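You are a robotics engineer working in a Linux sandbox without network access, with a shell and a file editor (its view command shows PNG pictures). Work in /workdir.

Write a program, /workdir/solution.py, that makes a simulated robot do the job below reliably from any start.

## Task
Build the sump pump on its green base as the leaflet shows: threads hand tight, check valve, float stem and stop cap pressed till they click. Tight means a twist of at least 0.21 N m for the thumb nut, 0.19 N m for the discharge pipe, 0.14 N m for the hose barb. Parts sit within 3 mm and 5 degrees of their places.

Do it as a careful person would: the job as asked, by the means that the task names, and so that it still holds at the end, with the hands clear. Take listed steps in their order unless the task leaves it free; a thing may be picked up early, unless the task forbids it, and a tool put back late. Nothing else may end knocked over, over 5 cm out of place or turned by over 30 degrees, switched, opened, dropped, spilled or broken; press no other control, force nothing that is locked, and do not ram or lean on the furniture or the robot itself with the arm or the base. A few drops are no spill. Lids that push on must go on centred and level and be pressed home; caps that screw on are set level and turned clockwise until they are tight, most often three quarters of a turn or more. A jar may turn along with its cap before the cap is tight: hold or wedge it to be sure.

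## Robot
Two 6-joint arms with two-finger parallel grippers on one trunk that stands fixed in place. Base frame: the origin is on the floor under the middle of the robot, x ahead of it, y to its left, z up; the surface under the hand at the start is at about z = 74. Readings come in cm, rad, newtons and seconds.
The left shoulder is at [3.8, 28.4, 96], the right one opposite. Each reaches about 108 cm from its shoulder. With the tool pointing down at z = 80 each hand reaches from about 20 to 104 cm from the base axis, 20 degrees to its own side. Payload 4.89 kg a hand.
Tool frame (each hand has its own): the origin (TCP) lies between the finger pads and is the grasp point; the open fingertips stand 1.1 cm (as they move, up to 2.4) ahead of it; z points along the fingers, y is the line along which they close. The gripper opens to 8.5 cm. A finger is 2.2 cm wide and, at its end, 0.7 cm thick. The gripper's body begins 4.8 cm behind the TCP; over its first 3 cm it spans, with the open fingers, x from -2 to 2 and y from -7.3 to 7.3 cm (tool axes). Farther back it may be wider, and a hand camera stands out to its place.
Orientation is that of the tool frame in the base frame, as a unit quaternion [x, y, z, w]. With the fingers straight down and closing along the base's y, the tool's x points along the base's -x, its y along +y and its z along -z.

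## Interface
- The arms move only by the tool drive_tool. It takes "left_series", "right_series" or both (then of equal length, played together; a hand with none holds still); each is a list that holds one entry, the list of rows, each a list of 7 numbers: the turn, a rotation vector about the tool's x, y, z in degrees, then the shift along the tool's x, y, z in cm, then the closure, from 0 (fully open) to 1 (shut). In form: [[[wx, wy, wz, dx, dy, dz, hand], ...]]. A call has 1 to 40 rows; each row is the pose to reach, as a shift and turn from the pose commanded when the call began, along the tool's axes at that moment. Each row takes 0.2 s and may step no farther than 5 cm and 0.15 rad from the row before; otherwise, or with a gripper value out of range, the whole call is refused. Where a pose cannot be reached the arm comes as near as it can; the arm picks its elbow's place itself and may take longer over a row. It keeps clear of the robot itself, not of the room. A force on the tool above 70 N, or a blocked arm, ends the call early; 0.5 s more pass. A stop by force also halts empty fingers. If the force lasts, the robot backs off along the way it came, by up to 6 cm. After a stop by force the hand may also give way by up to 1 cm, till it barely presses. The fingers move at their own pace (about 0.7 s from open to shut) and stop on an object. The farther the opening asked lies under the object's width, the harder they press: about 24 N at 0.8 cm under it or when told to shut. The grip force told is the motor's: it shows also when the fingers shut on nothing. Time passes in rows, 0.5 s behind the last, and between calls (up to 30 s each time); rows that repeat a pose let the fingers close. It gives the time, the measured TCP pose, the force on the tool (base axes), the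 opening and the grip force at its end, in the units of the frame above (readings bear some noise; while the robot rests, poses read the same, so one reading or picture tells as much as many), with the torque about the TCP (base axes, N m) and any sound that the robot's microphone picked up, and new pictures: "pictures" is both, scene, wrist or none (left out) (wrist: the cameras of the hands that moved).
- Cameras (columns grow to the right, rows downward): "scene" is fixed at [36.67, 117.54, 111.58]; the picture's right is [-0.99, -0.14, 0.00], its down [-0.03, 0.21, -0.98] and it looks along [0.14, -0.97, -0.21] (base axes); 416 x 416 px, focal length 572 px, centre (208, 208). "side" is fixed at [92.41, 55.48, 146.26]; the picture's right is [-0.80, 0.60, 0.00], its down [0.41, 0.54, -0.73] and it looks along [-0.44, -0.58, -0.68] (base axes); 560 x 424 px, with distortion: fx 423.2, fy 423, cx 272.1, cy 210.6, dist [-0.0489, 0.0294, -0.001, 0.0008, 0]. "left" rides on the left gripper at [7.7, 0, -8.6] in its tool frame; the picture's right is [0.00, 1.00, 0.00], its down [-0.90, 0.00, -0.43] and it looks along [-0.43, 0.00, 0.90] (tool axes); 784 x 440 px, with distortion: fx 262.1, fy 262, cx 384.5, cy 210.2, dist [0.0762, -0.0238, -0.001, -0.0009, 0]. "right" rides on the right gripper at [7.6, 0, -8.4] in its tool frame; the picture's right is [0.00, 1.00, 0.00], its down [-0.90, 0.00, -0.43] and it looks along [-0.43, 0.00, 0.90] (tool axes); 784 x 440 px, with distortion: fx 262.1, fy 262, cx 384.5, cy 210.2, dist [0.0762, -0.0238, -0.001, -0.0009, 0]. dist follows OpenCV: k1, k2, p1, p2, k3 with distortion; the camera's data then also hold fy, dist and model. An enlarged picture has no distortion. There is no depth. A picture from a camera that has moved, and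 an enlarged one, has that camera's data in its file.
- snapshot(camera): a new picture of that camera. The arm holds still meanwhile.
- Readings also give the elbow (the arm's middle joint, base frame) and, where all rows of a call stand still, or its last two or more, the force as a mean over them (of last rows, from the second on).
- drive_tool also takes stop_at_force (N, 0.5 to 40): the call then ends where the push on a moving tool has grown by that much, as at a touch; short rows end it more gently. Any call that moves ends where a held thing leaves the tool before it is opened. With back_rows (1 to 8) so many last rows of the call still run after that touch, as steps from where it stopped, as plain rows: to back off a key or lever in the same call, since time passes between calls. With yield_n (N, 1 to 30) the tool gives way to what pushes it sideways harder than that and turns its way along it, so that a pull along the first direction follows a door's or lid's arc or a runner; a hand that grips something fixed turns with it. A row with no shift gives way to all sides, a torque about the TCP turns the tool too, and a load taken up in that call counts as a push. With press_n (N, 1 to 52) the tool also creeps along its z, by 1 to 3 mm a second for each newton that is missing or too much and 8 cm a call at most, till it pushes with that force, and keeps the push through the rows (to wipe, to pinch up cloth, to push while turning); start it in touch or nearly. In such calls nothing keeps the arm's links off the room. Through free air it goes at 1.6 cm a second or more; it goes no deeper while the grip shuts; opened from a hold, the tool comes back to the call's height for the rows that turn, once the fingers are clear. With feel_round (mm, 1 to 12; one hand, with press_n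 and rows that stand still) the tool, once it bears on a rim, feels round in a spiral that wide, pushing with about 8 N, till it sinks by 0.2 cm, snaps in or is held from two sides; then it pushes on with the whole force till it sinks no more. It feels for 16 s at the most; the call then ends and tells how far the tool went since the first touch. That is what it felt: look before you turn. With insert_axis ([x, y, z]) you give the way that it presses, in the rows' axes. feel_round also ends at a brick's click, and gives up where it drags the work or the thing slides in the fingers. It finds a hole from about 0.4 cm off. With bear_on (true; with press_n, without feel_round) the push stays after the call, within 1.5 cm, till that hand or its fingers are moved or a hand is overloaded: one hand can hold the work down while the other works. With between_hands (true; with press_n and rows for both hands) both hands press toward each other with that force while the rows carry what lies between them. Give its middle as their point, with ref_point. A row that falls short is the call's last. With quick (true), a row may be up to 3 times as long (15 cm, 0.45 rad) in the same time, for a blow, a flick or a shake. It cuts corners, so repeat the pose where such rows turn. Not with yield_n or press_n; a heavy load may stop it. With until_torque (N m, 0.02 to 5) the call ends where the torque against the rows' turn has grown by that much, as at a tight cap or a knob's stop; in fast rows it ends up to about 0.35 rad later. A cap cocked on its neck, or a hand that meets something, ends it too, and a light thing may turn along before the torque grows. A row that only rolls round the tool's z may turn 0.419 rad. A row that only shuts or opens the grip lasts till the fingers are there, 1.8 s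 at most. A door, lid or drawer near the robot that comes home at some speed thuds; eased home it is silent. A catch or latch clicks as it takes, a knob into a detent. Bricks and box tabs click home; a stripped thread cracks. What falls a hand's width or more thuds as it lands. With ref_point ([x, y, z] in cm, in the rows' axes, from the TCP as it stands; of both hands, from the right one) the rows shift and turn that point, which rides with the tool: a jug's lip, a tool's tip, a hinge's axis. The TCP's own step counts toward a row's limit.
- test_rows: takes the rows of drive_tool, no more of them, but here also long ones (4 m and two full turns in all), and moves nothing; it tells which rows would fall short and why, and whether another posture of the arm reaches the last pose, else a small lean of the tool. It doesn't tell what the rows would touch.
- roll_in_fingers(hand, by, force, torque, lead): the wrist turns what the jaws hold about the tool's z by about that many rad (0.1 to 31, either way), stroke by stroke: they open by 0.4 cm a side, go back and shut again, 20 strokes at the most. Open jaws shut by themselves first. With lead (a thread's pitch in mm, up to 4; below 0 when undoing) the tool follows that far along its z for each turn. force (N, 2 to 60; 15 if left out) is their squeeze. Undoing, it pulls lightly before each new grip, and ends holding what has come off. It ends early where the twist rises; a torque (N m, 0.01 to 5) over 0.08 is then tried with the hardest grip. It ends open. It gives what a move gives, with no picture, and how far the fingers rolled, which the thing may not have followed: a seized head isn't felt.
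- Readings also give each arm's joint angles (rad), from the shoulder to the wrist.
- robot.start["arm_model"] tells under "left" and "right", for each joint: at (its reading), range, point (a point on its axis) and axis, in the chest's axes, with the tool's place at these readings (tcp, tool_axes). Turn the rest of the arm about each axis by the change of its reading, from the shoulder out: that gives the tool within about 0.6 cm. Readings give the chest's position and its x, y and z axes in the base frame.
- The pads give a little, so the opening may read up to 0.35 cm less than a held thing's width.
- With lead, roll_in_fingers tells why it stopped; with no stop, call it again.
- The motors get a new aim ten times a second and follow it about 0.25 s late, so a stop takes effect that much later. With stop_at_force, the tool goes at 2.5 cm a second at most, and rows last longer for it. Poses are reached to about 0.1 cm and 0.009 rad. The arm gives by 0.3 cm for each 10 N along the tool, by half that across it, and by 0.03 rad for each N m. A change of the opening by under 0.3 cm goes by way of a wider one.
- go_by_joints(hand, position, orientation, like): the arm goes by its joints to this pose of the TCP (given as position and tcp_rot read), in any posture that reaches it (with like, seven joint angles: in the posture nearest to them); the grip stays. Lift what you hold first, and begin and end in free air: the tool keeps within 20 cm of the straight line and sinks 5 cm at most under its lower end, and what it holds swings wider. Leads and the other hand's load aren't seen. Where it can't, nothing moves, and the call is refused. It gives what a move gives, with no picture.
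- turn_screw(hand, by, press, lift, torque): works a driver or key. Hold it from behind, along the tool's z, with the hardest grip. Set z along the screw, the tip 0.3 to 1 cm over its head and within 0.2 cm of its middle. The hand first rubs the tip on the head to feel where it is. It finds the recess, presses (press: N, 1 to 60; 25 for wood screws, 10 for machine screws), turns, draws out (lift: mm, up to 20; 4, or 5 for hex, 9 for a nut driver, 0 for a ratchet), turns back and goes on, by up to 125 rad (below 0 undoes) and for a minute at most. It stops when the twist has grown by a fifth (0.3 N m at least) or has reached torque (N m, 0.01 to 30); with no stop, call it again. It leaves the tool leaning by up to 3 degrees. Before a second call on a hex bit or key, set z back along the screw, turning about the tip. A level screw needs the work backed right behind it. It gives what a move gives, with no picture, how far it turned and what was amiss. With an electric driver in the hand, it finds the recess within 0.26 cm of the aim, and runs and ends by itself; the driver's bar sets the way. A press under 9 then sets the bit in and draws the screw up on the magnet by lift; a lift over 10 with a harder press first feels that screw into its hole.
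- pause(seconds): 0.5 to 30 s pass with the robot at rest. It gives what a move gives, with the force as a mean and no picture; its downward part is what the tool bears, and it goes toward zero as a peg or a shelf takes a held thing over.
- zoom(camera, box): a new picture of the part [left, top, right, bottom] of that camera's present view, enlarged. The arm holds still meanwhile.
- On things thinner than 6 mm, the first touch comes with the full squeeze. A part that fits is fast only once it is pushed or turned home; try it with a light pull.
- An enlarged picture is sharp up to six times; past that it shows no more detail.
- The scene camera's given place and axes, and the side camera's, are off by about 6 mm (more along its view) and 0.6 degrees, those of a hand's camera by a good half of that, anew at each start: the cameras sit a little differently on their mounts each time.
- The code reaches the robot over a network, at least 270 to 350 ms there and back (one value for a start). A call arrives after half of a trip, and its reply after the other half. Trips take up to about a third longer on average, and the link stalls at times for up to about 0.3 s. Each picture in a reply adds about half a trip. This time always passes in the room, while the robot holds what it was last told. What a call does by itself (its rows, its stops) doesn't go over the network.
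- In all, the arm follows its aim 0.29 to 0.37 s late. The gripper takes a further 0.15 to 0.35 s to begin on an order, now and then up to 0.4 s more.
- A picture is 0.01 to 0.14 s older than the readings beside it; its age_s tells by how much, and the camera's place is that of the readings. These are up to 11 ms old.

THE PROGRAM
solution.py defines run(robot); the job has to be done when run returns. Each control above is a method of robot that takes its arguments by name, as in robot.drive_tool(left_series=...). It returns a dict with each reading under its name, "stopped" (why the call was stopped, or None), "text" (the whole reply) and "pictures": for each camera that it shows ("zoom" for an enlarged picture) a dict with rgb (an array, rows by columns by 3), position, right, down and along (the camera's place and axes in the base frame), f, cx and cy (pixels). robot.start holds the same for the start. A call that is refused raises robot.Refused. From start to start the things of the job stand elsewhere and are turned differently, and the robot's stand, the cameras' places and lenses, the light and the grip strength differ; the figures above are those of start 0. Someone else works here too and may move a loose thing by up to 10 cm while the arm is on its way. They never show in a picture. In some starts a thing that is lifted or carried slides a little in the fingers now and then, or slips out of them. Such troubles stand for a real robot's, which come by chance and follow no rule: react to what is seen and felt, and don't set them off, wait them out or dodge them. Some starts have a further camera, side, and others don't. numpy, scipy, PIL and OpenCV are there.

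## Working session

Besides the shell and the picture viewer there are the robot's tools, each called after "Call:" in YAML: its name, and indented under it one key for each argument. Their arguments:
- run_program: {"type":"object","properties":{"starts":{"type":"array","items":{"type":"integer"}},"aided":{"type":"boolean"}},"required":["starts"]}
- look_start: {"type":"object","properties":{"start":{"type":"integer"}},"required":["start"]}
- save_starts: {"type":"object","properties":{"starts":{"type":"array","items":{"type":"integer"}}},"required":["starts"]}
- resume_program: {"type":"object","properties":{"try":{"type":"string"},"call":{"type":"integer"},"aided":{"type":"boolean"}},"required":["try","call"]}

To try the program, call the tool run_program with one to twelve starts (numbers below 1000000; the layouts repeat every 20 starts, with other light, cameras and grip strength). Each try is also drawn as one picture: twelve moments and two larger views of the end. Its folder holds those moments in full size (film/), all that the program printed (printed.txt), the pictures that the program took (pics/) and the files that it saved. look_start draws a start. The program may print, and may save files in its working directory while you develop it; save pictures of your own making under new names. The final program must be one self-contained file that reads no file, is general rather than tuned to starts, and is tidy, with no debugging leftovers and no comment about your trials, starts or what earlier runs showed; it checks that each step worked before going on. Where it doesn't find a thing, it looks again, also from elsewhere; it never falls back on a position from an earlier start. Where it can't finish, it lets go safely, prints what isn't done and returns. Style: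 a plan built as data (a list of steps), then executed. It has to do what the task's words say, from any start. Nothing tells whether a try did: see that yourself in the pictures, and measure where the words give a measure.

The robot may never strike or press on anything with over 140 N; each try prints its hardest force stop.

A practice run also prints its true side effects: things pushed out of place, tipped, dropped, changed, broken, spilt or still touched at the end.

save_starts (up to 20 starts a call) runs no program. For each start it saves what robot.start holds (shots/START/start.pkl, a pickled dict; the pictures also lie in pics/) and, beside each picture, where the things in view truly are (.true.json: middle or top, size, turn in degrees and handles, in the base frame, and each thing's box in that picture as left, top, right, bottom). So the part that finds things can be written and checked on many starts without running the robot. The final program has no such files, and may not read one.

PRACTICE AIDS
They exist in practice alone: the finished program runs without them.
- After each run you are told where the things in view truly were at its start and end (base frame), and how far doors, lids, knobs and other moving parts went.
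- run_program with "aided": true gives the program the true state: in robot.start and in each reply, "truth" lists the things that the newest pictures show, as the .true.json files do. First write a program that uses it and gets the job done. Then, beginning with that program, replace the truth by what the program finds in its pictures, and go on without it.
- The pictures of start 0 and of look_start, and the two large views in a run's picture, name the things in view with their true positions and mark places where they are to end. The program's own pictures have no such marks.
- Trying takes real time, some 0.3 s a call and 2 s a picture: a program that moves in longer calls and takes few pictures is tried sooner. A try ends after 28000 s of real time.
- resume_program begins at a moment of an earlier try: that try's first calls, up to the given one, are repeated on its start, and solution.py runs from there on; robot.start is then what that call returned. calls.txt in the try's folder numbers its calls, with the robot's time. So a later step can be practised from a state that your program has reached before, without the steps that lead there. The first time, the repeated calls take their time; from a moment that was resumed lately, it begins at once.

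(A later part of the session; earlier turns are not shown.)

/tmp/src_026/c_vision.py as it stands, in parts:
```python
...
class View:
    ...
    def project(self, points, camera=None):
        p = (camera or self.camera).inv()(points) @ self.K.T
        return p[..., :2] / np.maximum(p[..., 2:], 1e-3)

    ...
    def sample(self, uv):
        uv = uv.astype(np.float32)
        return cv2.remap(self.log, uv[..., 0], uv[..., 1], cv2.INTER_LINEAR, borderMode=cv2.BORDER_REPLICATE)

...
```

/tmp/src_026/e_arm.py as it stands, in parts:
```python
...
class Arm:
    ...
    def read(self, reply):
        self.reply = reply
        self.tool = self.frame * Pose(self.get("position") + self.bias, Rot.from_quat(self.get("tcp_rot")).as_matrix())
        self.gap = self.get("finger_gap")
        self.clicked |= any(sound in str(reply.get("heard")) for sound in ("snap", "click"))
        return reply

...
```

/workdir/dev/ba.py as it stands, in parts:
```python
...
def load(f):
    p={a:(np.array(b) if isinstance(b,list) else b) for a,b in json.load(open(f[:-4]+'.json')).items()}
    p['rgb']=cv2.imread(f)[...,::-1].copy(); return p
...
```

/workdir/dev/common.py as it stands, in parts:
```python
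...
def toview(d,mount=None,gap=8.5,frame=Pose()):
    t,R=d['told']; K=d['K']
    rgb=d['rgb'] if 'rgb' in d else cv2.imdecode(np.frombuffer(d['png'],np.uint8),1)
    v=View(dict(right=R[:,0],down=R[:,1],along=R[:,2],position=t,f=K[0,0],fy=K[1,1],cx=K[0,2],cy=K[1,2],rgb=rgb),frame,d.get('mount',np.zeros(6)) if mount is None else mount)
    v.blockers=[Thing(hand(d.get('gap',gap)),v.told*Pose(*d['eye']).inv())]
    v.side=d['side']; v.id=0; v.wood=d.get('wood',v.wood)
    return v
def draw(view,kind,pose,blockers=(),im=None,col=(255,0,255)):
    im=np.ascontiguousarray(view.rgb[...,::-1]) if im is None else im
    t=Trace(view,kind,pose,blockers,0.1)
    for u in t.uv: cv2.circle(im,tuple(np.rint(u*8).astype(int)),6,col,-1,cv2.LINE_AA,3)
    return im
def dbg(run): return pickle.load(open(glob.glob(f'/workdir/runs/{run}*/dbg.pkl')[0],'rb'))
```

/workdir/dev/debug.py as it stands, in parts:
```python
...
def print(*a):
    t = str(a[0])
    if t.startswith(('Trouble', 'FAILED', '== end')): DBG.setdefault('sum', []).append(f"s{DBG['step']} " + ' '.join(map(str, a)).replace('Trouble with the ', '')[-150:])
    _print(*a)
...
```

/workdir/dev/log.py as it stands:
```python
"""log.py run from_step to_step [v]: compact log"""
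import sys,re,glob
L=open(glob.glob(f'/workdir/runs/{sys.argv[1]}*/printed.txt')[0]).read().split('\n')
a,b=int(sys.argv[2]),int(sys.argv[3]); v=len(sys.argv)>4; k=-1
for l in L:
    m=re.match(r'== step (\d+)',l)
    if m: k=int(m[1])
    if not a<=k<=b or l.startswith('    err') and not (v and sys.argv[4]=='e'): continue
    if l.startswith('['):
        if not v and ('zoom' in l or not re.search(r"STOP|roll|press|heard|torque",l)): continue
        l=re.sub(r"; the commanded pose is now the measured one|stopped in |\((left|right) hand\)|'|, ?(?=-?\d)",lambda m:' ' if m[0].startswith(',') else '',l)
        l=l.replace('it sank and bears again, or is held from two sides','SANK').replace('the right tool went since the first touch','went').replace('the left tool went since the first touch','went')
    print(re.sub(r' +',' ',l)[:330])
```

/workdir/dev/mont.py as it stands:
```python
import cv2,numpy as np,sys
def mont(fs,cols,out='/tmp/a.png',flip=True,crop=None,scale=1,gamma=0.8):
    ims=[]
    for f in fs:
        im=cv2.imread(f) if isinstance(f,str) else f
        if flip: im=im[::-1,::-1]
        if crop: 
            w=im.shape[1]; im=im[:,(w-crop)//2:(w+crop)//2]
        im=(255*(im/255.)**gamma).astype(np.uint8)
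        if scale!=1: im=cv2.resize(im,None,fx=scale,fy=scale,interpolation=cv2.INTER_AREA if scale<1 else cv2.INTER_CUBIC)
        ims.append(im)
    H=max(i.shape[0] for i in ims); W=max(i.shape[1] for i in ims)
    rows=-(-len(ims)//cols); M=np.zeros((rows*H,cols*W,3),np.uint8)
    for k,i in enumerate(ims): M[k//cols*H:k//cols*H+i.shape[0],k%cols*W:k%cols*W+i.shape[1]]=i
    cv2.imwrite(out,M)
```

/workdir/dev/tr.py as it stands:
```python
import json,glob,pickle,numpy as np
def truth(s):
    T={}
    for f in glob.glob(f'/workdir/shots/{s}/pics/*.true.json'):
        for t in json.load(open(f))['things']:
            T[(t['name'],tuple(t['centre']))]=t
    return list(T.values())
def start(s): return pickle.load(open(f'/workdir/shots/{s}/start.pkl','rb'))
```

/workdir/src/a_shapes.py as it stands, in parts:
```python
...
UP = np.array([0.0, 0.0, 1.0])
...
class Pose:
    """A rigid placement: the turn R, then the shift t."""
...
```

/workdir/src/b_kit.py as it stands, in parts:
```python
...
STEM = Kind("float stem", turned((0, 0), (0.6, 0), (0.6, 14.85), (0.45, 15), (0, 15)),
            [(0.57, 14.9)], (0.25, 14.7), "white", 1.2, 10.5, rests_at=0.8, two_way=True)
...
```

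```bash
cd /workdir && python3 dev/show.py 027_start114 99,100,101,104,105,106,107,117,118 3 0.8 raw; cat dev/show.py dev/common.py dev/debug.py
```

```text
"""show.py run ids(comma or a-b) [cols] [scale] [raw]"""
exec(open('/workdir/dev/common.py').read())
D=dbg(sys.argv[1]); ids=[]
for p in sys.argv[2].split(','):
    a=[int(x) for x in p.split('-')]; ids+=list(range(a[0],a[-1]+1))
ims=[]
for i in ids:
    if i>=len(D['views']): continue
    v=toview(D['views'][i]); im=np.ascontiguousarray(v.rgb[...,::-1]); n=0
    for j,name,p,bl in D['fits']:
        if j==i and 'raw' not in sys.argv:
            draw(v,kind_named(name),Pose(*p),[Thing(kind_named(b[0]),Pose(*b[1:])) for b in bl],im,[(255,0,255),(255,255,0),(0,0,255)][n%3]); n+=1
    im=np.ascontiguousarray(im[::-1,::-1][:,100:684]); cv2.putText(im,str(i),(5,25),0,0.8,(0,255,0),2); ims.append(im)
mont(ims,int(sys.argv[3]) if len(sys.argv)>3 else 3,flip=False,scale=float(sys.argv[4]) if len(sys.argv)>4 else 0.8)
import pickle,glob,sys,time
sys.path.insert(0,'/workdir/dev')
from tr import truth,start
from mont import mont
exec(''.join(open(f).read() for f in sorted(glob.glob('/workdir/src/*.py'))))
exec(open('/workdir/dev/debug.py').read())
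KINDS=[s.kind for s in PLAN]
def toview(d,mount=None,gap=8.5,frame=Pose()):
    t,R=d['told']; K=d['K']
    rgb=d['rgb'] if 'rgb' in d else cv2.imdecode(np.frombuffer(d['png'],np.uint8),1)
    v=View(dict(right=R[:,0],down=R[:,1],along=R[:,2],position=t,f=K[0,0],fy=K[1,1],cx=K[0,2],cy=K[1,2],rgb=rgb),frame,d.get('mount',np.zeros(6)) if mount is None else mount)
    v.blockers=[Thing(hand(d.get('gap',gap)),v.told*Pose(*d['eye']).inv())]
    v.side=d['side']; v.id=0; v.wood=d.get('wood',v.wood)
    return v
def draw(view,kind,pose,blockers=(),im=None,col=(255,0,255)):
    im=np.ascontiguousarray(view.rgb[...,::-1]) if im is None else im
    t=Trace(view,kind,pose,blockers,0.1)
    for u in t.uv: cv2.circle(im,tuple(np.rint(u*8).astype(int)),6,col,-1,cv2.LINE_AA,3)
    return im
def dbg(run): return pickle.load(open(glob.glob(f'/workdir/runs/{run}*/dbg.pkl')[0],'rb'))
import pickle, time, base64, zlib, traceback, sys
np.set_printoptions(precision=2, suppress=True, linewidth=200)
DBG = dict(n=0, views=[], fits=[], t0=time.time(), step=-1)
_print = print
def print(*a):
    t = str(a[0])
    if t.startswith(('Trouble', 'FAILED', '== end')): DBG.setdefault('sum', []).append(f"s{DBG['step']} " + ' '.join(map(str, a)).replace('Trouble with the ', '')[-150:])
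    _print(*a)
def note(*a):
    if a[0] == 'examined': DBG.setdefault('sum', []).append(f"s{DBG['step']} {a[0]}" + (f" {a[3]:.2f} tilt {a[5] or 0:.0f}" if a[0] == 'examined' else ''))
    print("   ", *[tuple(round(float(v), 2) for v in x) if isinstance(x, tuple) else round(x, 2) if isinstance(x, float) else x for x in a])
def note_view(arm, view):
    view.id = len(DBG['views'])
    DBG['views'].append(dict(side=arm.side, call=DBG['n'], step=DBG['step'], told=(view.told.t, view.told.R), mount=arm.mount.copy(), K=view.K, gap=arm.gap, wood=view.wood, truth=DBG.get('truth'),
                             eye=(arm.eye.t, arm.eye.R), png=cv2.imencode('.jpg', view.rgb, [cv2.IMWRITE_JPEG_QUALITY, 93, cv2.IMWRITE_JPEG_SAMPLING_FACTOR, cv2.IMWRITE_JPEG_SAMPLING_FACTOR_444])[1].tobytes(), load=arm.load and (arm.load.kind.name, arm.load.pose.t, arm.load.pose.R)))
def note_fit(view, kind, pose, blockers=()):
    DBG['fits'].append((view.id, kind.name, (pose.t.copy(), pose.R.copy()), [(b.kind.name, b.pose.t.copy(), b.pose.R.copy()) for b in blockers]))
class Spy:
    def __init__(self, robot):
        self._r, self.start, self.Refused = robot, robot.start, robot.Refused
    def __getattr__(self, name):
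        f = getattr(self._r, name)
        def call(**k):
            t = time.time(); r = f(**k); DBG['n'] += 1; DBG['truth'] = r.get('truth')
            side = 'left' if 'left_series' in k or k.get('hand') == 'left' else 'right'
            o = {a: round(b, 3) if isinstance(b, float) else b for a, b in k.items() if 'series' not in a and a not in ('box',)}
            rows = len(k[side + '_series'][0]) if side + '_series' in k else ''
            if name == 'zoom':
                print(f"[{DBG['n']}] zoom v{len(DBG['views'])} ({time.time() - t:.1f}s)")
            else:
                lines = [l for l in r['text'].split('\n') if l.strip() and not l.startswith(('left', 'right', 'chest', 'time_s', 'stopped'))]
                print(f"[{DBG['n']}] t={r.get('time_s')} {name[:5]} {side[0]} {rows} {o or ''} p={r.get(side + '_position')} F={r.get(side + '_mean force') or r.get(side + '_contact_force')} M={r.get(side + '_moment')} gap={r.get(side + '_finger_gap')}/{r.get(side + '_finger_force')} {'STOP ' + str(r['stopped']).replace('the force on the tool changed by as much as was asked', 'force').replace('the commanded pose now lies on the row', 'ROW').replace('s line, as far along as the tool got', '') if r['stopped'] else ''} {lines or ''} ({time.time() - t:.1f}s)")
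            return r
        return call
def kind_named(name):
    return next(k for k in [BASE, BLOCK, LEAFLET] + [s.kind for s in PLAN] if k.name == name)
def freeze(job):
    P = lambda p: (p.t, p.R); T = lambda t: t and (t.kind.name, P(t.pose))
    arms = [{**{k: v for k, v in a.__dict__.items() if k in ('side', 'sign', 'shoulder', 'inset', 'links', 'wrist', 'opening', 'clicked', 'mount', 'wood', 'gap', 'bias')},
             'lens': {k: (v.shape if k == 'rgb' else v) for k, v in a.lens.items()}, 'frame': P(a.frame), 'eye': P(a.eye), 'tool': P(a.tool), 'aim': P(a.aim), 'load': T(a.load)} for a in job.arms]
    return dict(n=DBG['n'], arms=arms, arm=job.arms.index(job.arm), bench=job.bench, base=T(job.site.base), loose=[T(t) for t in job.site.loose], built=[T(t) for t in job.site.built], edge=job.site.edge, fixtures=[T(t) for t in job.site.fixtures if t.kind.name != 'hand'])
def thaw(robot, st):
    T = lambda t: t and Thing(kind_named(t[0]), Pose(*t[1]))
    job = Job.__new__(Job); job.arms = []
    for d in st['arms']:
        a = Arm.__new__(Arm); a.__dict__.update(d); a.robot = robot
        a.lens = {**d['lens'], 'rgb': np.zeros(d['lens']['rgb'], np.uint8)}
        a.frame, a.eye, a.tool, a.load = Pose(*d['frame']), Pose(*d['eye']), Pose(*d['tool']), T(d['load'])
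        a.aim = Pose(*d.get('aim', d['tool'])); a.clicked = False
        if robot and robot.start.get(a.side + '_position'): a.read(robot.start)
        job.arms.append(a)
    job.site = site = Site(T(st['base'])); job.bench, site.loose, site.built = st['bench'], [T(t) for t in st['loose']], [T(t) for t in st['built']]
    site.fixtures = [T(t) for t in st.get('fixtures', [])]; job.origin = job.holder = None; site.edge = st.get('edge', site.base.pose.t[0] - 27.5)
    job.arm = job.arms[st.get('arm', 0)]
    DBG['n'] = st['n']
    return job
def before(job, robot):
    pass
def after(job, robot):
    if len(STEPS) and STEPS[-1] == len(PLAN) - 1: job.withdraw()
def run(robot):
    robot = Spy(robot); states = {}; job = None
    try:
        if STATE:
            job = thaw(robot, pickle.loads(zlib.decompress(base64.b64decode(STATE))))
        else:
            job = Job(robot); job.survey()
        before(job, robot)
        for k in STEPS:
            states[k] = freeze(job); DBG['step'] = k
            print(f"== step {k} {PLAN[k].kind.name} after call {DBG['n']}, real {time.time() - DBG['t0']:.0f}")
            if not job.perform(PLAN[k]) and PLAN[k].entry: raise Trouble('step failed')
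        states[99] = freeze(job)
        print(f"== end after call {DBG['n']}, real {time.time() - DBG['t0']:.0f}")
        after(job, robot)
    except Exception:
        print('FAILED', traceback.format_exc()[-900:])
        try:
            states[98] = freeze(job)
            job.arm.picture(job.arm.tool((0, 0, 25)), 99)
            cv2.imwrite('fail_scene.jpg', robot.zoom(camera='scene', box=[60, 80, 360, 380])['pictures']['zoom']['rgb'][..., ::-1])
        except Exception:
            print(traceback.format_exc()[-300:])
    print(' ' * 3000 + '.'); print('\n'.join(DBG.get('sum', [])[-40:]))
    pickle.dump(states, open('states.pkl', 'wb'))
    pickle.dump(dict(states=states, views=DBG['views'], fits=DBG['fits'], extra=DBG.get('extra')), open('dbg.pkl', 'wb'))
```

View /tmp/a.png

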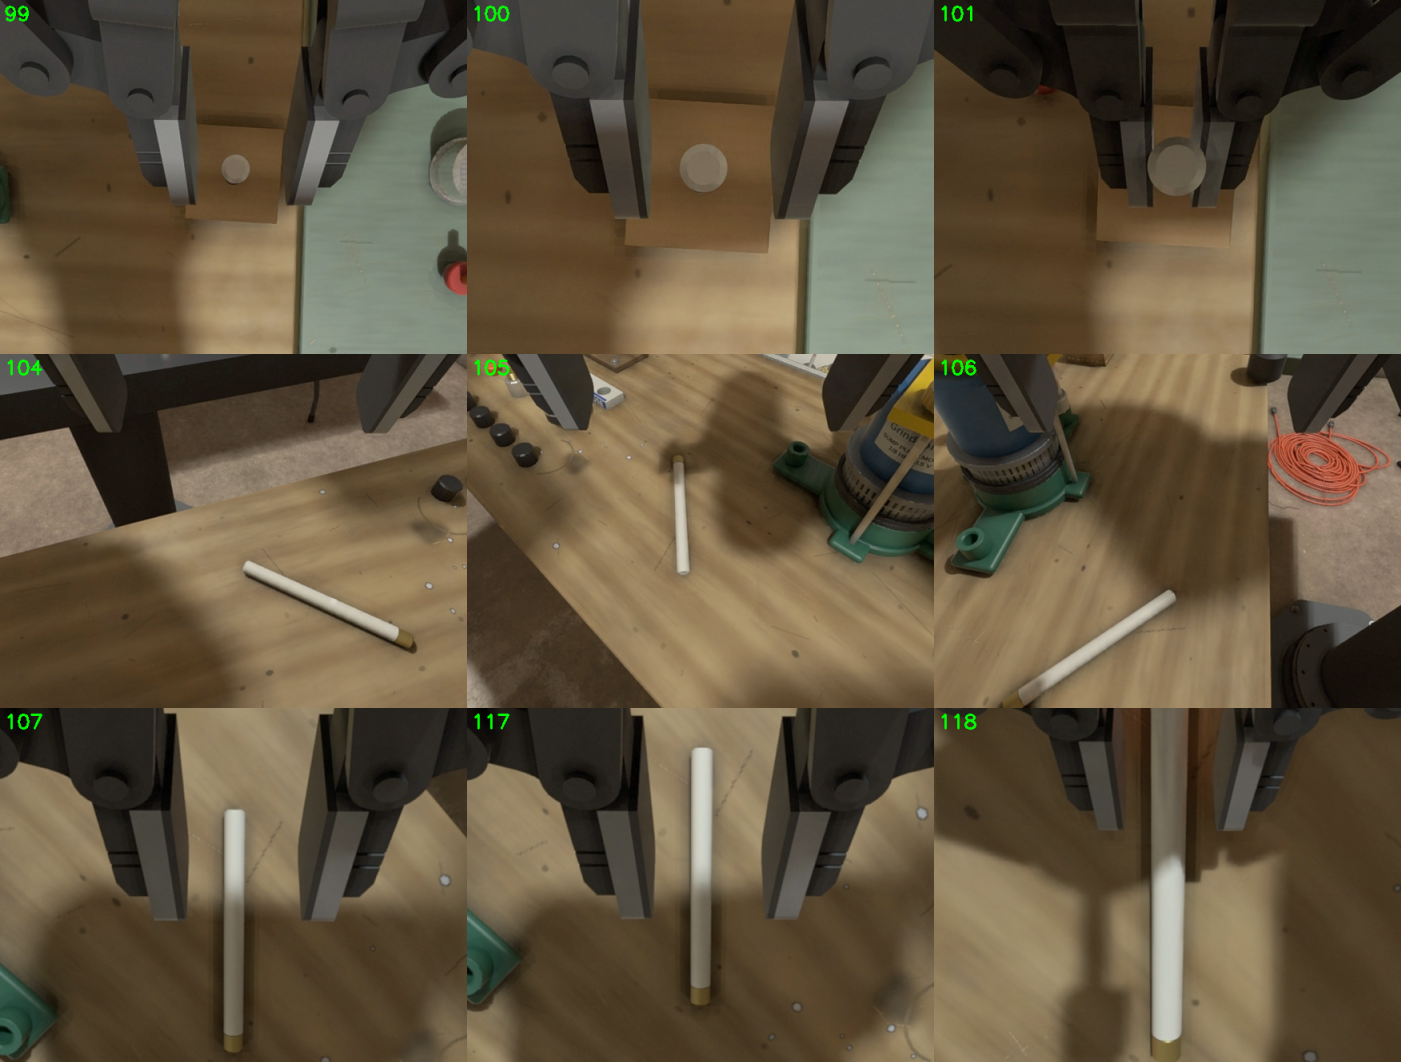

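```bash
cd /workdir && export OMP_NUM_THREADS=1 OPENBLAS_NUM_THREADS=1 && ls runs | tail -12; ls runs/027_start114*; grep -l "examined float stem" runs/*/printed.txt; cat > /tmp/t.py <<'E'
exec(open('/workdir/dev/common.py').read())
D=dbg('027_start114')
ims=[]
for i in (114,115,116,117,119):
    v=toview(D['views'][i])
    f=[f for f in D['fits'] if f[0]==i][0]; pose=Pose(*f[2])
    z=np.arange(-2,17,0.1)
    uv=v.project(pose(np.outer(z,UP)))
    l=v.sample(uv[None])[0]-v.wood
    w=l@(1,0,-1); L=l.mean(1)
    print(i,' '.join(f'{a:.1f}:{b:.2f}' for a,b in zip(z[10:45:2],w[10:45:2])))
    print(i,' '.join(f'{a:.1f}:{b:.2f}' for a,b in zip(z[150::2],w[150::2])))
    im=draw(v,STEM,pose); c=v.project(pose(UP*0.5)).astype(int); raw=np.ascontiguousarray(v.rgb[...,::-1])
    for m in (raw,im):
        m=cv2.copyMakeBorder(m,60,60,60,60,0); ims.append(cv2.resize(m[c[1]+15:c[1]+105,c[0]+15:c[0]+105],None,fx=3,fy=3))
cv2.imwrite('/tmp/a.png',np.vstack([np.hstack(ims[0::2]),np.hstack(ims[1::2])]))
E
python3 /tmp/t.py
```

```text
026_start66
026_start67
026_start68
026_start69
027_start103
027_start106
027_start110
027_start112
027_start114
027_start117
027_start119
027_start121
calls.txt
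dbg.pkl
film
film.png
pics
printed.txt
solution.py
states.pkl
runs/024_start56/printed.txt
runs/026_start63/printed.txt
runs/027_start103/printed.txt
runs/027_start114/printed.txt
runs/027_start119/printed.txt
114 -1.0:-0.37 -0.8:-0.38 -0.6:-0.38 -0.4:-0.38 -0.2:-0.38 0.0:-0.39 0.2:-0.39 0.4:-0.39 0.6:-0.39 0.8:-0.39 1.0:-0.39 1.2:-0.39 1.4:-0.38 1.6:-0.38 1.8:-0.38 2.0:-0.38 2.2:-0.39 2.4:-0.39
114 13.0:-0.40 13.2:-0.41 13.4:-0.40 13.6:-0.40 13.8:-0.40 14.0:-0.40 14.2:-0.40 14.4:-0.40 14.6:-0.40 14.8:-0.40 15.0:-0.40 15.2:-0.32 15.4:-0.12 15.6:-0.08 15.8:-0.06 16.0:-0.05 16.2:-0.05 16.4:-0.07 16.6:-0.08 16.8:-0.07Traceback (most recent call last):
  File "/tmp/t.py", line 15, in <module>
    m=cv2.copyMakeBorder(m,60,60,60,60,0); ims.append(cv2.resize(m[c[1]+15:c[1]+105,c[0]+15:c[0]+105],None,fx=3,fy=3))
                                                      ~~~~~~~~~~^^^^^^^^^^^^^^^^^^^^^^^^^^^^^^^^^^^^^^^^^^^^^^^^^^^^^
cv2.error: OpenCV(4.12.0) /io/opencv/modules/imgproc/src/resize.cpp:4208: error: (-215:Assertion failed) !ssize.empty() in function 'resize'
```

View /tmp/a.png

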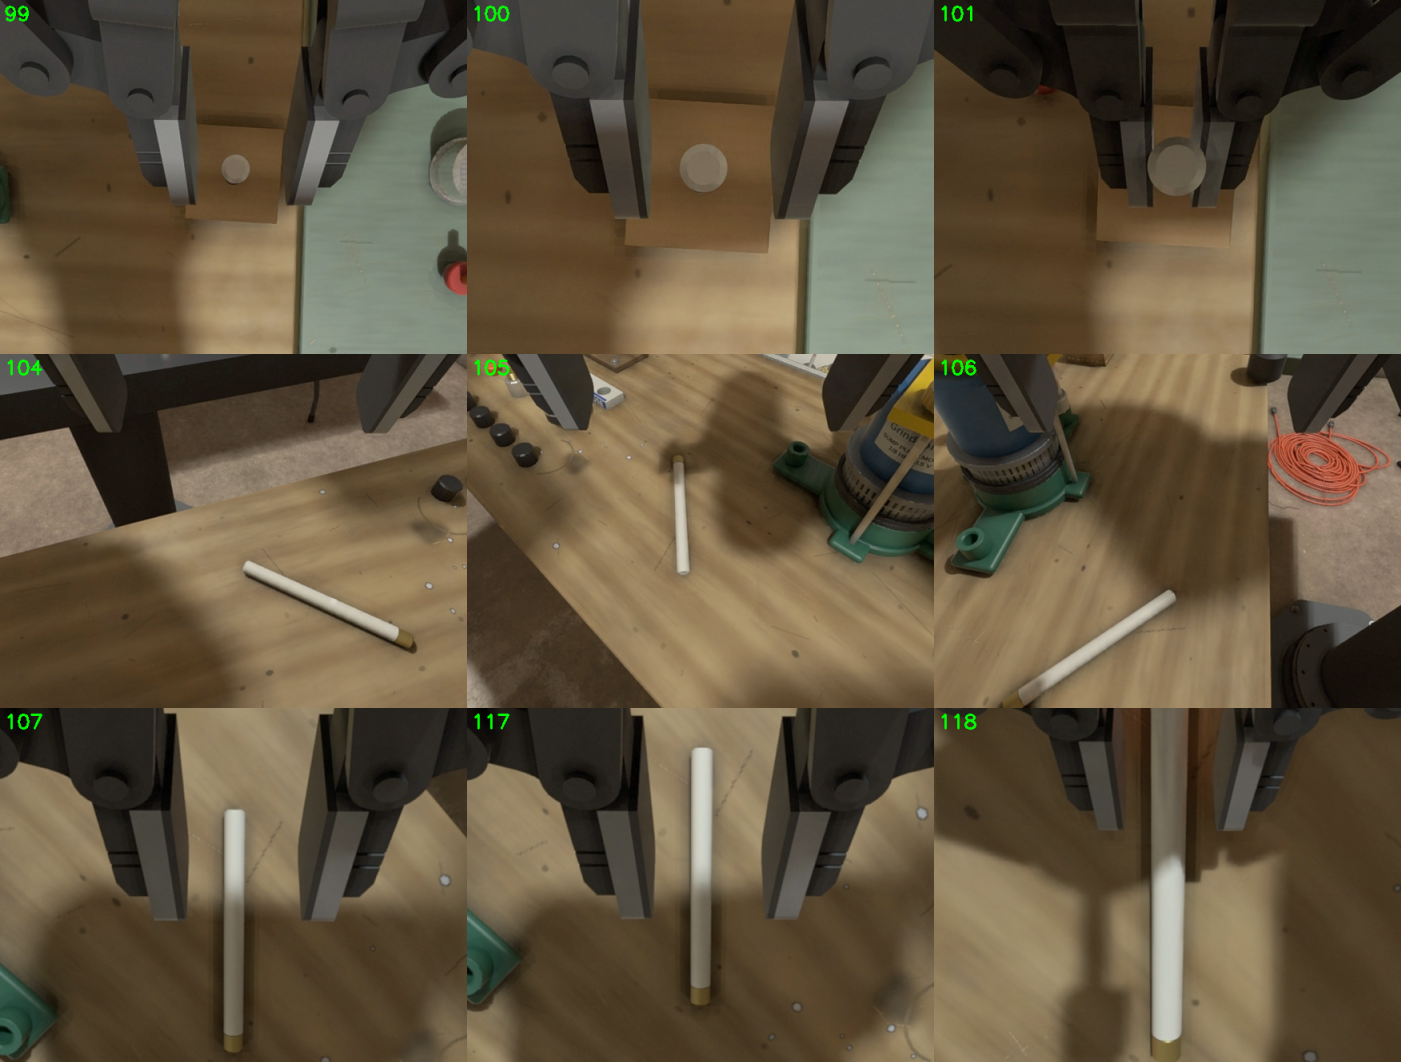

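```bash
cd /workdir && export OMP_NUM_THREADS=1 OPENBLAS_NUM_THREADS=1 && cat dev/cases.py dev/t_cases.py; for r in 024_start56 026_start63 027_start103 027_start114 027_start119; do echo $r; python3 dev/log.py $r 16 16 v | grep -E "examined|snap|pop|Trouble|in hand|lowered|pressed|pushed|inspect|choose" | cut -c1-150; done
```

```text
"""collects examined events"""
import re,glob,pickle,numpy as np
C=[]
for f in sorted(glob.glob('/workdir/runs/02[3-9]*/printed.txt')+glob.glob('/workdir/runs/03*/printed.txt')):
    run=f.split('/')[-2]; z=[]; k=0; seen=set()
    for l in open(f):
        m=re.match(r'== step (\d+)',l)
        if m: k=int(m[1])
        m=re.search(r'zoom v(\d+)',l)
        if m: z.append(int(m[1]))
        m=re.match(r'\s+examined ([a-z ]+?) \[(.*?)\] ([\d.]+) \[(.*?)\] ([\d.]+)',l)
        if m:
            spot=np.array(m[2].split(),float)
            C.append(dict(run=run,step=k,kind=m[1],spot=spot,score=float(m[3]),mid=np.array(m[4].split(),float),tilt=float(m[5]),views=z[-3:]))
pickle.dump(C,open('/workdir/dev/cases.pkl','wb'))
if __name__=='__main__':
    for i,c in enumerate(C):
        if c['score']>0.33 or c['run'][:3]!='026': print(i,c['run'],c['step'],c['kind'],c['spot'].round(),c['score'],c['mid'],round(c['tilt']))
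    print(len(C))
"""t_cases.py ids [v]"""
exec(open('/workdir/dev/common.py').read())
cv2.setNumThreads(1)
if 'v' not in sys.argv: note=lambda *a:None
C=pickle.load(open('/workdir/dev/cases.pkl','rb')); ims=[]; S=200
ids=[]
for p in sys.argv[1].split(','):
    a=[int(x) for x in p.split('-')]; ids+=list(range(a[0],a[-1]+1))
for n in ids:
    c=C[n]; D=dbg(c['run']); k=kind_named(c['kind']); job=thaw(None,D['states'][c['step']]); site=job.site
    same=[t for t in site.loose if t.kind is k]
    site.loose=[t for t in site.loose if not (t.kind is k and (k is not NUT or t is min(same,key=lambda t:np.linalg.norm(t.pose.t-site.place_of(PLAN[c['step']]).t))) or np.linalg.norm(t.middle-c['spot'])<1.5)]
    vs=[toview(D['views'][i],frame=Pose()) for i in c['views']]; t0=time.time()
    s,p=stray_at(vs,k,c['spot'],site)
    print(n,c['run'],k.name,'was',c['score'],round(c['tilt']),'now',round(s,2),round(np.degrees(p.pose.tilt)),(p.middle-(0,0,job.bench)),'d',np.linalg.norm(p.middle-(0,0,job.bench)-c['mid']).round(2),round(time.time()-t0),'s')
    for v in vs:
        mid=p.middle; uv=v.project(mid); h=int(np.clip(v.scale(mid)*(max(k.radius,k.height/2)*1.4+0.3),5,600))
        im=cv2.resize(cv2.getRectSubPix(np.ascontiguousarray(v.rgb[...,::-1]),(2*h,2*h),tuple(map(float,uv))),(S,S),interpolation=cv2.INTER_CUBIC)
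        for u in Trace(v,k,p.pose,[],0.1).uv: cv2.circle(im,tuple(np.rint(((u-uv)*S/2/h+S/2-.5)*8).astype(int)),6,(255,255,0),-1,cv2.LINE_AA,3)
        ims.append(im[::-1,::-1].copy())
mont(ims,6,out=[a for a in sys.argv+['/tmp/a.png'] if a.endswith('png')][0],flip=False,scale=1)
024_start56
 choose right 0.35 click (0.0, 9.8, 1.4) 0 take 30.0 leave 60.0 slants 0.0 0.0 slack 25.2 6.9 room 2.5 2.5
Trouble with the float stem: the float stem slipped out of the fingers
 examined float stem [47.62 20.57 82.3 ] 0.86 [47.6 22.09 0.6 ] 89.81
 choose left 13.06 click (0.0, 9.8, 1.4) 0 take 89.0 leave -15.0 slants 0.77 0.8 slack 51.3 49.6 room 2.5 2.5
 in hand [1.04 0.91] moved [ 0. -0.02 0.32 0.04]
[482] t=1184.5 drive l 13 {stop_at_force: 8} p=[60.46 20.83 88.41] F=[0.3 -0.5 -0.4] M=[0.01 -0.11 -0.03] gap=1.15/41.0 STOP row 13 : force; ROW [hear
 lowered [0.04 0.02 0.18]
 inspect 0.74 [-0.05 -0.04 0.7 ] 0.38
 inspect 0.74 [-0.03 -0.03 0.07] 0.04
026_start63
 choose float stem right 0.12 click (0.0, 9.8, 1.4) 0 take 26.0 leave 60.0 slants 0.0 0.0 slack 16.6 20.2 room 2.5 2.5
 in hand [0.92 0.82] moved [ 0.08 -0.02 -0.62 0.15]
[1024] t=3366.5 drive r 13 {stop_at_force: 8} p=[62.46 0.3 88.24] F=[0.3 -0.4 -2.2] M=[-0.01 0.1 -0.01] gap=1.21/30.0 STOP row 13 : force; ROW [heard:
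 lowered [-0.09 -0.05 0.02]
 inspect 0.86 [-0.18 -0.19 0.17] 0.63
027_start103
 choose float stem right 80.49 aside (-20.0, 8.0, 0.0) 1.4 take -0.0 leave 30.0 slants 0.6 0.75 slack 31.2 14.4 room 2.5 2.5
 in hand [0.76 0.75] moved [-0.05 0.03 0.46 0. ]
Trouble with the TIPPED float stem
 examined float stem [47.39 1.34 74.97] 0.8 [42.87 -1.19 0.57] 89.81
 choose float stem right 13.0 click (0.0, 9.8, 1.4) 0 take 30.0 leave -15.0 slants 0.77 0.8 slack 13.6 30.9 room 2.5 2.5
 in hand [0.98 0.81] moved [0.01 0. 0.32 0.1 ]
[502] t=1236.9 drive r 13 {stop_at_force: 8} p=[60.53 0.84 88.32] F=[-1.4 -2.6 0.0] M=[-0.06 -0.08 -0.07] gap=1.21/45.0 STOP row 13 : force; ROW [hear
 lowered [-0.01 0.02 0.2 ]
 inspect 0.83 [-0.19 0.1 0.18] 0.23
027_start114
 choose float stem right 80.51 aside (-14.0, 16.0, 0.0) -1.4 take -0.0 leave 45.0 slants 0.6 0.75 slack 14.8 39.1 room 2.5 2.5
 in hand [0.77 0.66] moved [-0.09 -0.02 0.09 -0.06]
Trouble with the TIPPED float stem
 examined float stem [44.45 9.38 82.26] 0.62 [46.65 13.86 0.6 ] 90.0
 choose float stem left 13.56 click (0.0, 9.8, 1.4) 0 take -135.0 leave -90.0 slants 0.77 0.8 slack 42.9 34.4 room 2.5 2.5
 in hand [0.67 1. ] moved [-0.04 -0.01 -1.05 -0.03]
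[498] t=1227.9 drive l 13 {stop_at_force: 8} p=[62.5 11.88 89.96] F=[0.2 8.4 0.7] M=[0.04 -0.04 0.01] gap=1.14/32.5 STOP row 5 : force; ROW [heard: sn
 lowered [0.02 0.36 2.01]
 lowered [0.08 0.49 1.99]
 in hand [0.77 0.95] moved [ 0.13 -0.05 -0.14 0.32]
Trouble with the float stem: the float stem does not go into its place
[503] t=1247.0 drive l 17 p=[44.47 11.53 81.04] F=[0.2 -0.7 -0.3] M=[-0.01 -0.04 0.01] gap=1.14/31.7 [heard: pop] (13.1s)
 in hand [1. 0.99] moved [ 0.04 -0.02 0.89 -0.05]
 examined float stem [46.22 13.45 74.96] 0.77 [49.43 16.55 0.57] 90.0
 choose float stem left 13.21 click (0.0, 9.8, 1.4) 0 take -135.0 leave -90.0 slants 0.77 0.8 slack 43.7 34.4 room 2.5 2.5
 in hand [0.67 0.99] moved [-0.05 0. -1.02 -0.27]
 lowered [ 0.08 -0.08 0.26]
 pressed [ 0.07 -0.07 0.26]
 pushed [ 0.16 -0.04 -4.79]
 pushed [-0.01 -0.01 -4.83]
 inspect 0.24 [-0.09 -0. -1.38] 0.36
 inspect 0.2 [ 0.6 -0.34 -0.59] 1.31
Trouble with the float stem: the float stem does not sit in its place
 examined float stem [61.93 21.48 74.95] 0.72 [61.96 18.06 2.36] 75.94
 choose float stem left 72.99 aside (-16.0, 16.0, 0.0) 1.6 take -91.0 leave -105.0 slants 0.07 0.17 slack 30.9 42.1 room 1.34 2.5
 in hand [0.97 0.84] moved [ 0.25 -0.01 0.07 2.37]
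 examined float stem [47.53 20.38 74.96] 0.88 [46.19 15.26 0.6 ] 90.0
 choose float stem left 12.99 click (0.0, 9.8, 1.4) 0 take -105.0 leave -60.0 slants 0.77 0.8 slack 33.1 42.9 room 2.5 2.5
 in hand [0.71 0.88] moved [-0.03 -0.01 -1.03 0.18]
 lowered [ 0.21 -0.13 0.34]
 pressed [ 0.12 -0.07 0.33]
 pushed [ 0.09 -0.02 -4.77]
 pushed [-0.01 -0.02 -4.82]
 inspect 0.29 [-0.03 -0.01 0.49] 0.23
 inspect 0.2 [ 0.54 0.01 -0.63] 2.84
Trouble with the float stem: the float stem does not sit in its place
 examined float stem [55.83 21.27 74.94] 0.76 [58.1 16.87 2.34] 76.38
 choose float stem left 72.3 aside (-20.0, 24.0, 0.0) 1.6 take -59.0 leave -60.0 slants 0.07 0.17 slack 32.9 45.2 room 1.59 2.5
 in hand [1.05 0.86] moved [ 0.13 -0.01 -0.06 1.14]
 examined float stem [44.9 29.93 82.26] 0.7 [43.56 22.32 0.53] 89.74
 choose float stem left 14.98 click (0.0, 9.8, 1.4) 0 take 120.0 leave -15.0 slants 0.57 1.0 slack 66.0 45.7 room 1.42 2.5
 in hand [0.79 0.63] moved [0.8 0. 0.16 4.86]
 lowered [ 0.02 0.03 -0.34]
 pressed [ 0.33 -0.06 -1.32]
 pushed [ 0.01 -0.01 -0.1 ]
 pushed [ 0.27 -0.04 -0.16]
 inspect 0.84 [-0.25 0.08 0.33] 0.49
027_start119
 choose float stem right 80.57 aside (-20.0, -2.0, 0.0) 1.4 take 30.0 leave 90.0 slants 0.6 0.75 slack 37.3 16.1 room 2.5 2.5
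 in hand [0.82 0.93] moved [-0.08 0.06 -0.45 -0.03]
Trouble with the TIPPED float stem
 examined float stem [48.08 2.08 82.3 ] 0.64 [47.5 -1.55 0.54] 89.94
 choose float stem left 13.25 click (0.0, 9.8, 1.4) 0 take -91.0 leave -45.0 slants 0.77 0.8 slack 13.4 40.1 room 2.5 2.5
 in hand [0.74 0.61] moved [ 0.02 -0.06 0.45 0.01]
 lowered [ 0.03 -0.01 0.09]
 pressed [ 0.33 -0.14 0.1 ]
 pushed [ 0.18 -0.08 -0.1 ]
 pushed [ 0.3 -0.11 -0.1 ]
 inspect 0.91 [-0.18 0.13 0.37] 0.06
```

```bash
cd /workdir && for f in runs/02[1-7]*/printed.txt; do echo "$(echo $f | cut -d/ -f2) snaps=$(grep -c 'heard: snap' $f) pops=$(grep -c 'heard: pop' $f) pressed=$(grep -c ' pressed ' $f) pushed=$(grep -c ' pushed ' $f) end=$(grep -c '== end' $f)"; done; cat runs/02*/printed.txt | grep -o "heard: [a-z ,]*" | sort | uniq -c; ls runs/027_start119/film
```

```text
021_start25 snaps=3 pops=0 pressed=2 pushed=0 end=1
021_start27 snaps=0 pops=0 pressed=0 pushed=0 end=1
021_start40 snaps=3 pops=0 pressed=2 pushed=0 end=1
022_start27 snaps=0 pops=0 pressed=0 pushed=0 end=0
023_start28 snaps=3 pops=0 pressed=2 pushed=0 end=1
023_start31 snaps=3 pops=0 pressed=2 pushed=0 end=1
023_start32 snaps=3 pops=0 pressed=2 pushed=0 end=1
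023_start33 snaps=2 pops=0 pressed=1 pushed=0 end=0
023_start44 snaps=3 pops=0 pressed=2 pushed=0 end=1
023_start45 snaps=2 pops=0 pressed=1 pushed=0 end=0
024_start46 snaps=3 pops=0 pressed=1 pushed=0 end=2
024_start47 snaps=3 pops=0 pressed=2 pushed=0 end=2
024_start48 snaps=3 pops=0 pressed=2 pushed=0 end=2
024_start49 snaps=3 pops=0 pressed=2 pushed=0 end=2
024_start50 snaps=3 pops=0 pressed=2 pushed=0 end=2
024_start51 snaps=3 pops=0 pressed=2 pushed=0 end=2
024_start52 snaps=0 pops=0 pressed=0 pushed=0 end=0
024_start53 snaps=3 pops=0 pressed=1 pushed=0 end=2
024_start54 snaps=3 pops=0 pressed=2 pushed=0 end=2
024_start55 snaps=3 pops=0 pressed=2 pushed=0 end=2
024_start56 snaps=3 pops=0 pressed=2 pushed=0 end=2
024_start57 snaps=3 pops=0 pressed=2 pushed=0 end=2
025_start52 snaps=0 pops=0 pressed=0 pushed=0 end=2
026_start58 snaps=2 pops=0 pressed=1 pushed=0 end=0
026_start59 snaps=0 pops=0 pressed=0 pushed=0 end=0
026_start60 snaps=0 pops=0 pressed=0 pushed=0 end=0
026_start61 snaps=0 pops=0 pressed=0 pushed=0 end=0
026_start62 snaps=0 pops=0 pressed=0 pushed=0 end=0
026_start63 snaps=3 pops=0 pressed=2 pushed=0 end=2
026_start64 snaps=0 pops=0 pressed=0 pushed=0 end=0
026_start65 snaps=0 pops=0 pressed=0 pushed=0 end=0
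026_start66 snaps=0 pops=0 pressed=0 pushed=0 end=0
026_start67 snaps=0 pops=0 pressed=0 pushed=0 end=0
026_start68 snaps=0 pops=0 pressed=0 pushed=0 end=0
026_start69 snaps=3 pops=0 pressed=2 pushed=0 end=2
027_start103 snaps=3 pops=0 pressed=2 pushed=0 end=2
027_start106 snaps=3 pops=0 pressed=2 pushed=0 end=2
027_start110 snaps=3 pops=0 pressed=2 pushed=0 end=2
027_start112 snaps=0 pops=0 pressed=0 pushed=0 end=0
027_start114 snaps=2 pops=1 pressed=5 pushed=8 end=2
027_start117 snaps=3 pops=0 pressed=2 pushed=0 end=2
027_start119 snaps=1 pops=0 pressed=3 pushed=4 end=2
027_start121 snaps=3 pops=0 pressed=2 pushed=0 end=2
      1 heard: pop
     81 heard: snap
      1 heard: thud
00_0s.png
01_48s.png
02_131s.png
03_189s.png
04_286s.png
05_404s.png
06_563s.png
07_782s.png
08_1075s.png
09_1258s.png
10_1474s.png
11_1732s.png
```

```bash
cd /workdir && python3 - <<'E'
import pickle
for r in ('027_start114','027_start119'):
    D=pickle.load(open(f'runs/{r}/dbg.pkl','rb'))
    print(r,[i for i,v in enumerate(D['views']) if v['step']==17][:8],[i for i,v in enumerate(D['views']) if v['step']==16][-3:])
E
python3 dev/log.py 027_start119 19 19 v | grep -v zoom | cut -c1-170 | tail -30; python3 dev/show.py 027_start119 $(python3 -c "
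import pickle
D=pickle.load(open('runs/027_start119/dbg.pkl','rb'))
print(','.join(map(str,[i for i,v in enumerate(D['views']) if v['step']==16][-6:])))") 3 0.7 raw
```

```text
027_start114 [162, 163, 164, 165, 166, 167, 168, 169] [159, 160, 161]
027_start119 [120, 121, 122, 123, 124, 125, 126, 127] [117, 118, 119]
[677] t=1698.8 drive l 3 p=[67.44 10.23 96.56] F=[-0.7 0.0 -0.6] M=[0.0 0.04 0.01] gap=3.17/0.0 (1.8s)
[678] t=1700.8 drive l 2 p=[67.45 10.23 96.56] F=[0.29 0.16 0.15] M=[0.02 -0.02 0.0] gap=0.01/30.1 (2.1s)
[679] t=1702.8 drive l 5 p=[67.46 10.22 95.09] F=[0.1 -0.4 -0.3] M=[-0.01 0.03 0.0] gap=0.01/30.0 (2.5s)
[680] t=1705.6 drive l 9 {stop_at_force: 6} p=[67.45 10.27 93.27] F=[1.5 -0.2 -0.6] M=[0.01 -0.01 -0.01] gap=0.01/28.1 (5.6s)
[681] t=1708.2 drive l 8 {press_n: 28, insert_axis: [1.0128479332018886e-18 -3.608198636968728e-19 0.9999999999999998]} p=[67.63 10.21 93.13] F=[0.04 0.14 23.0] M=[0.0 0.
 pushed [ 0.13 -0.04 -0.14]
[682] t=1710.3 drive l 5 p=[67.41 10.33 95.2] F=[1.2 0.2 0.4] M=[0.03 0.02 0.0] gap=3.22/0.1 (5.7s)
[683] t=1711.9 drive l 3 p=[67.62 10.15 96.63] F=[0.4 0.7 -0.1] M=[-0.01 0.01 0.02] gap=3.22/0.0 (1.1s)
[684] t=1713.7 drive l 2 p=[67.63 10.15 96.62] F=[-0.19 -0.1 0.14] M=[0.01 -0.01 -0.01] gap=0.02/30.1 (1.1s)
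[685] t=1715.7 drive l 5 p=[67.54 10.17 95.06] F=[0.3 -1.1 -0.3] M=[0.03 0.0 -0.01] gap=0.02/30.4 (1.6s)
[686] t=1717.1 drive l 2 p=[67.49 10.24 95.08] F=[-0.6 -0.3 -0.2] M=[-0.03 -0.01 -0.02] gap=0.02/30.9 (1.1s)
[687] t=1720.0 drive l 9 {stop_at_force: 6} p=[67.5 10.24 93.25] F=[0.3 0.0 0.4] M=[-0.01 -0.01 0.05] gap=0.02/27.9 (3.3s)
[688] t=1722.6 drive l 8 {press_n: 45, insert_axis: [-7.349092989551805e-19 -2.529889414699505e-19 1.0]} p=[67.71 10.07 93.12] F=[0.3 -0.07 33.7] M=[0.04 0.03 -0.01] gap=
 pushed [ 0.21 -0.18 -0.15]
[689] t=1725.2 drive l 5 p=[67.43 10.26 94.34] F=[0.4 -0.1 1.1] M=[0.0 -0.02 0.01] gap=3.24/0.1 (5.3s)
[690] t=1727.0 drive l 4 p=[67.75 9.99 96.6] F=[0.8 1.0 -0.2] M=[0.01 0.01 -0.04] gap=3.24/0.0 (1.1s)
 inspect 0.89 [-0.05 0.02 -0.03] 0.08
== end after call 691, real 3542
[692] t=1731.8 drive l 15 p=[45.06 52.0 109.95] F=[1.2 0.6 -0.3] M=[0.0 0.02 0.02] gap=3.24/0.2 (4.5s)
 .
s1 TIPPED impeller
s1 examined 0.73 tilt 110
s16 TIPPED float stem
s16 examined 0.64 tilt 90
s18 TIPPED float
s18 examined 0.69 tilt 90
s19 TIPPED stop cap
s19 examined 0.71 tilt 90
s19 == end after call 691, real 3542
```

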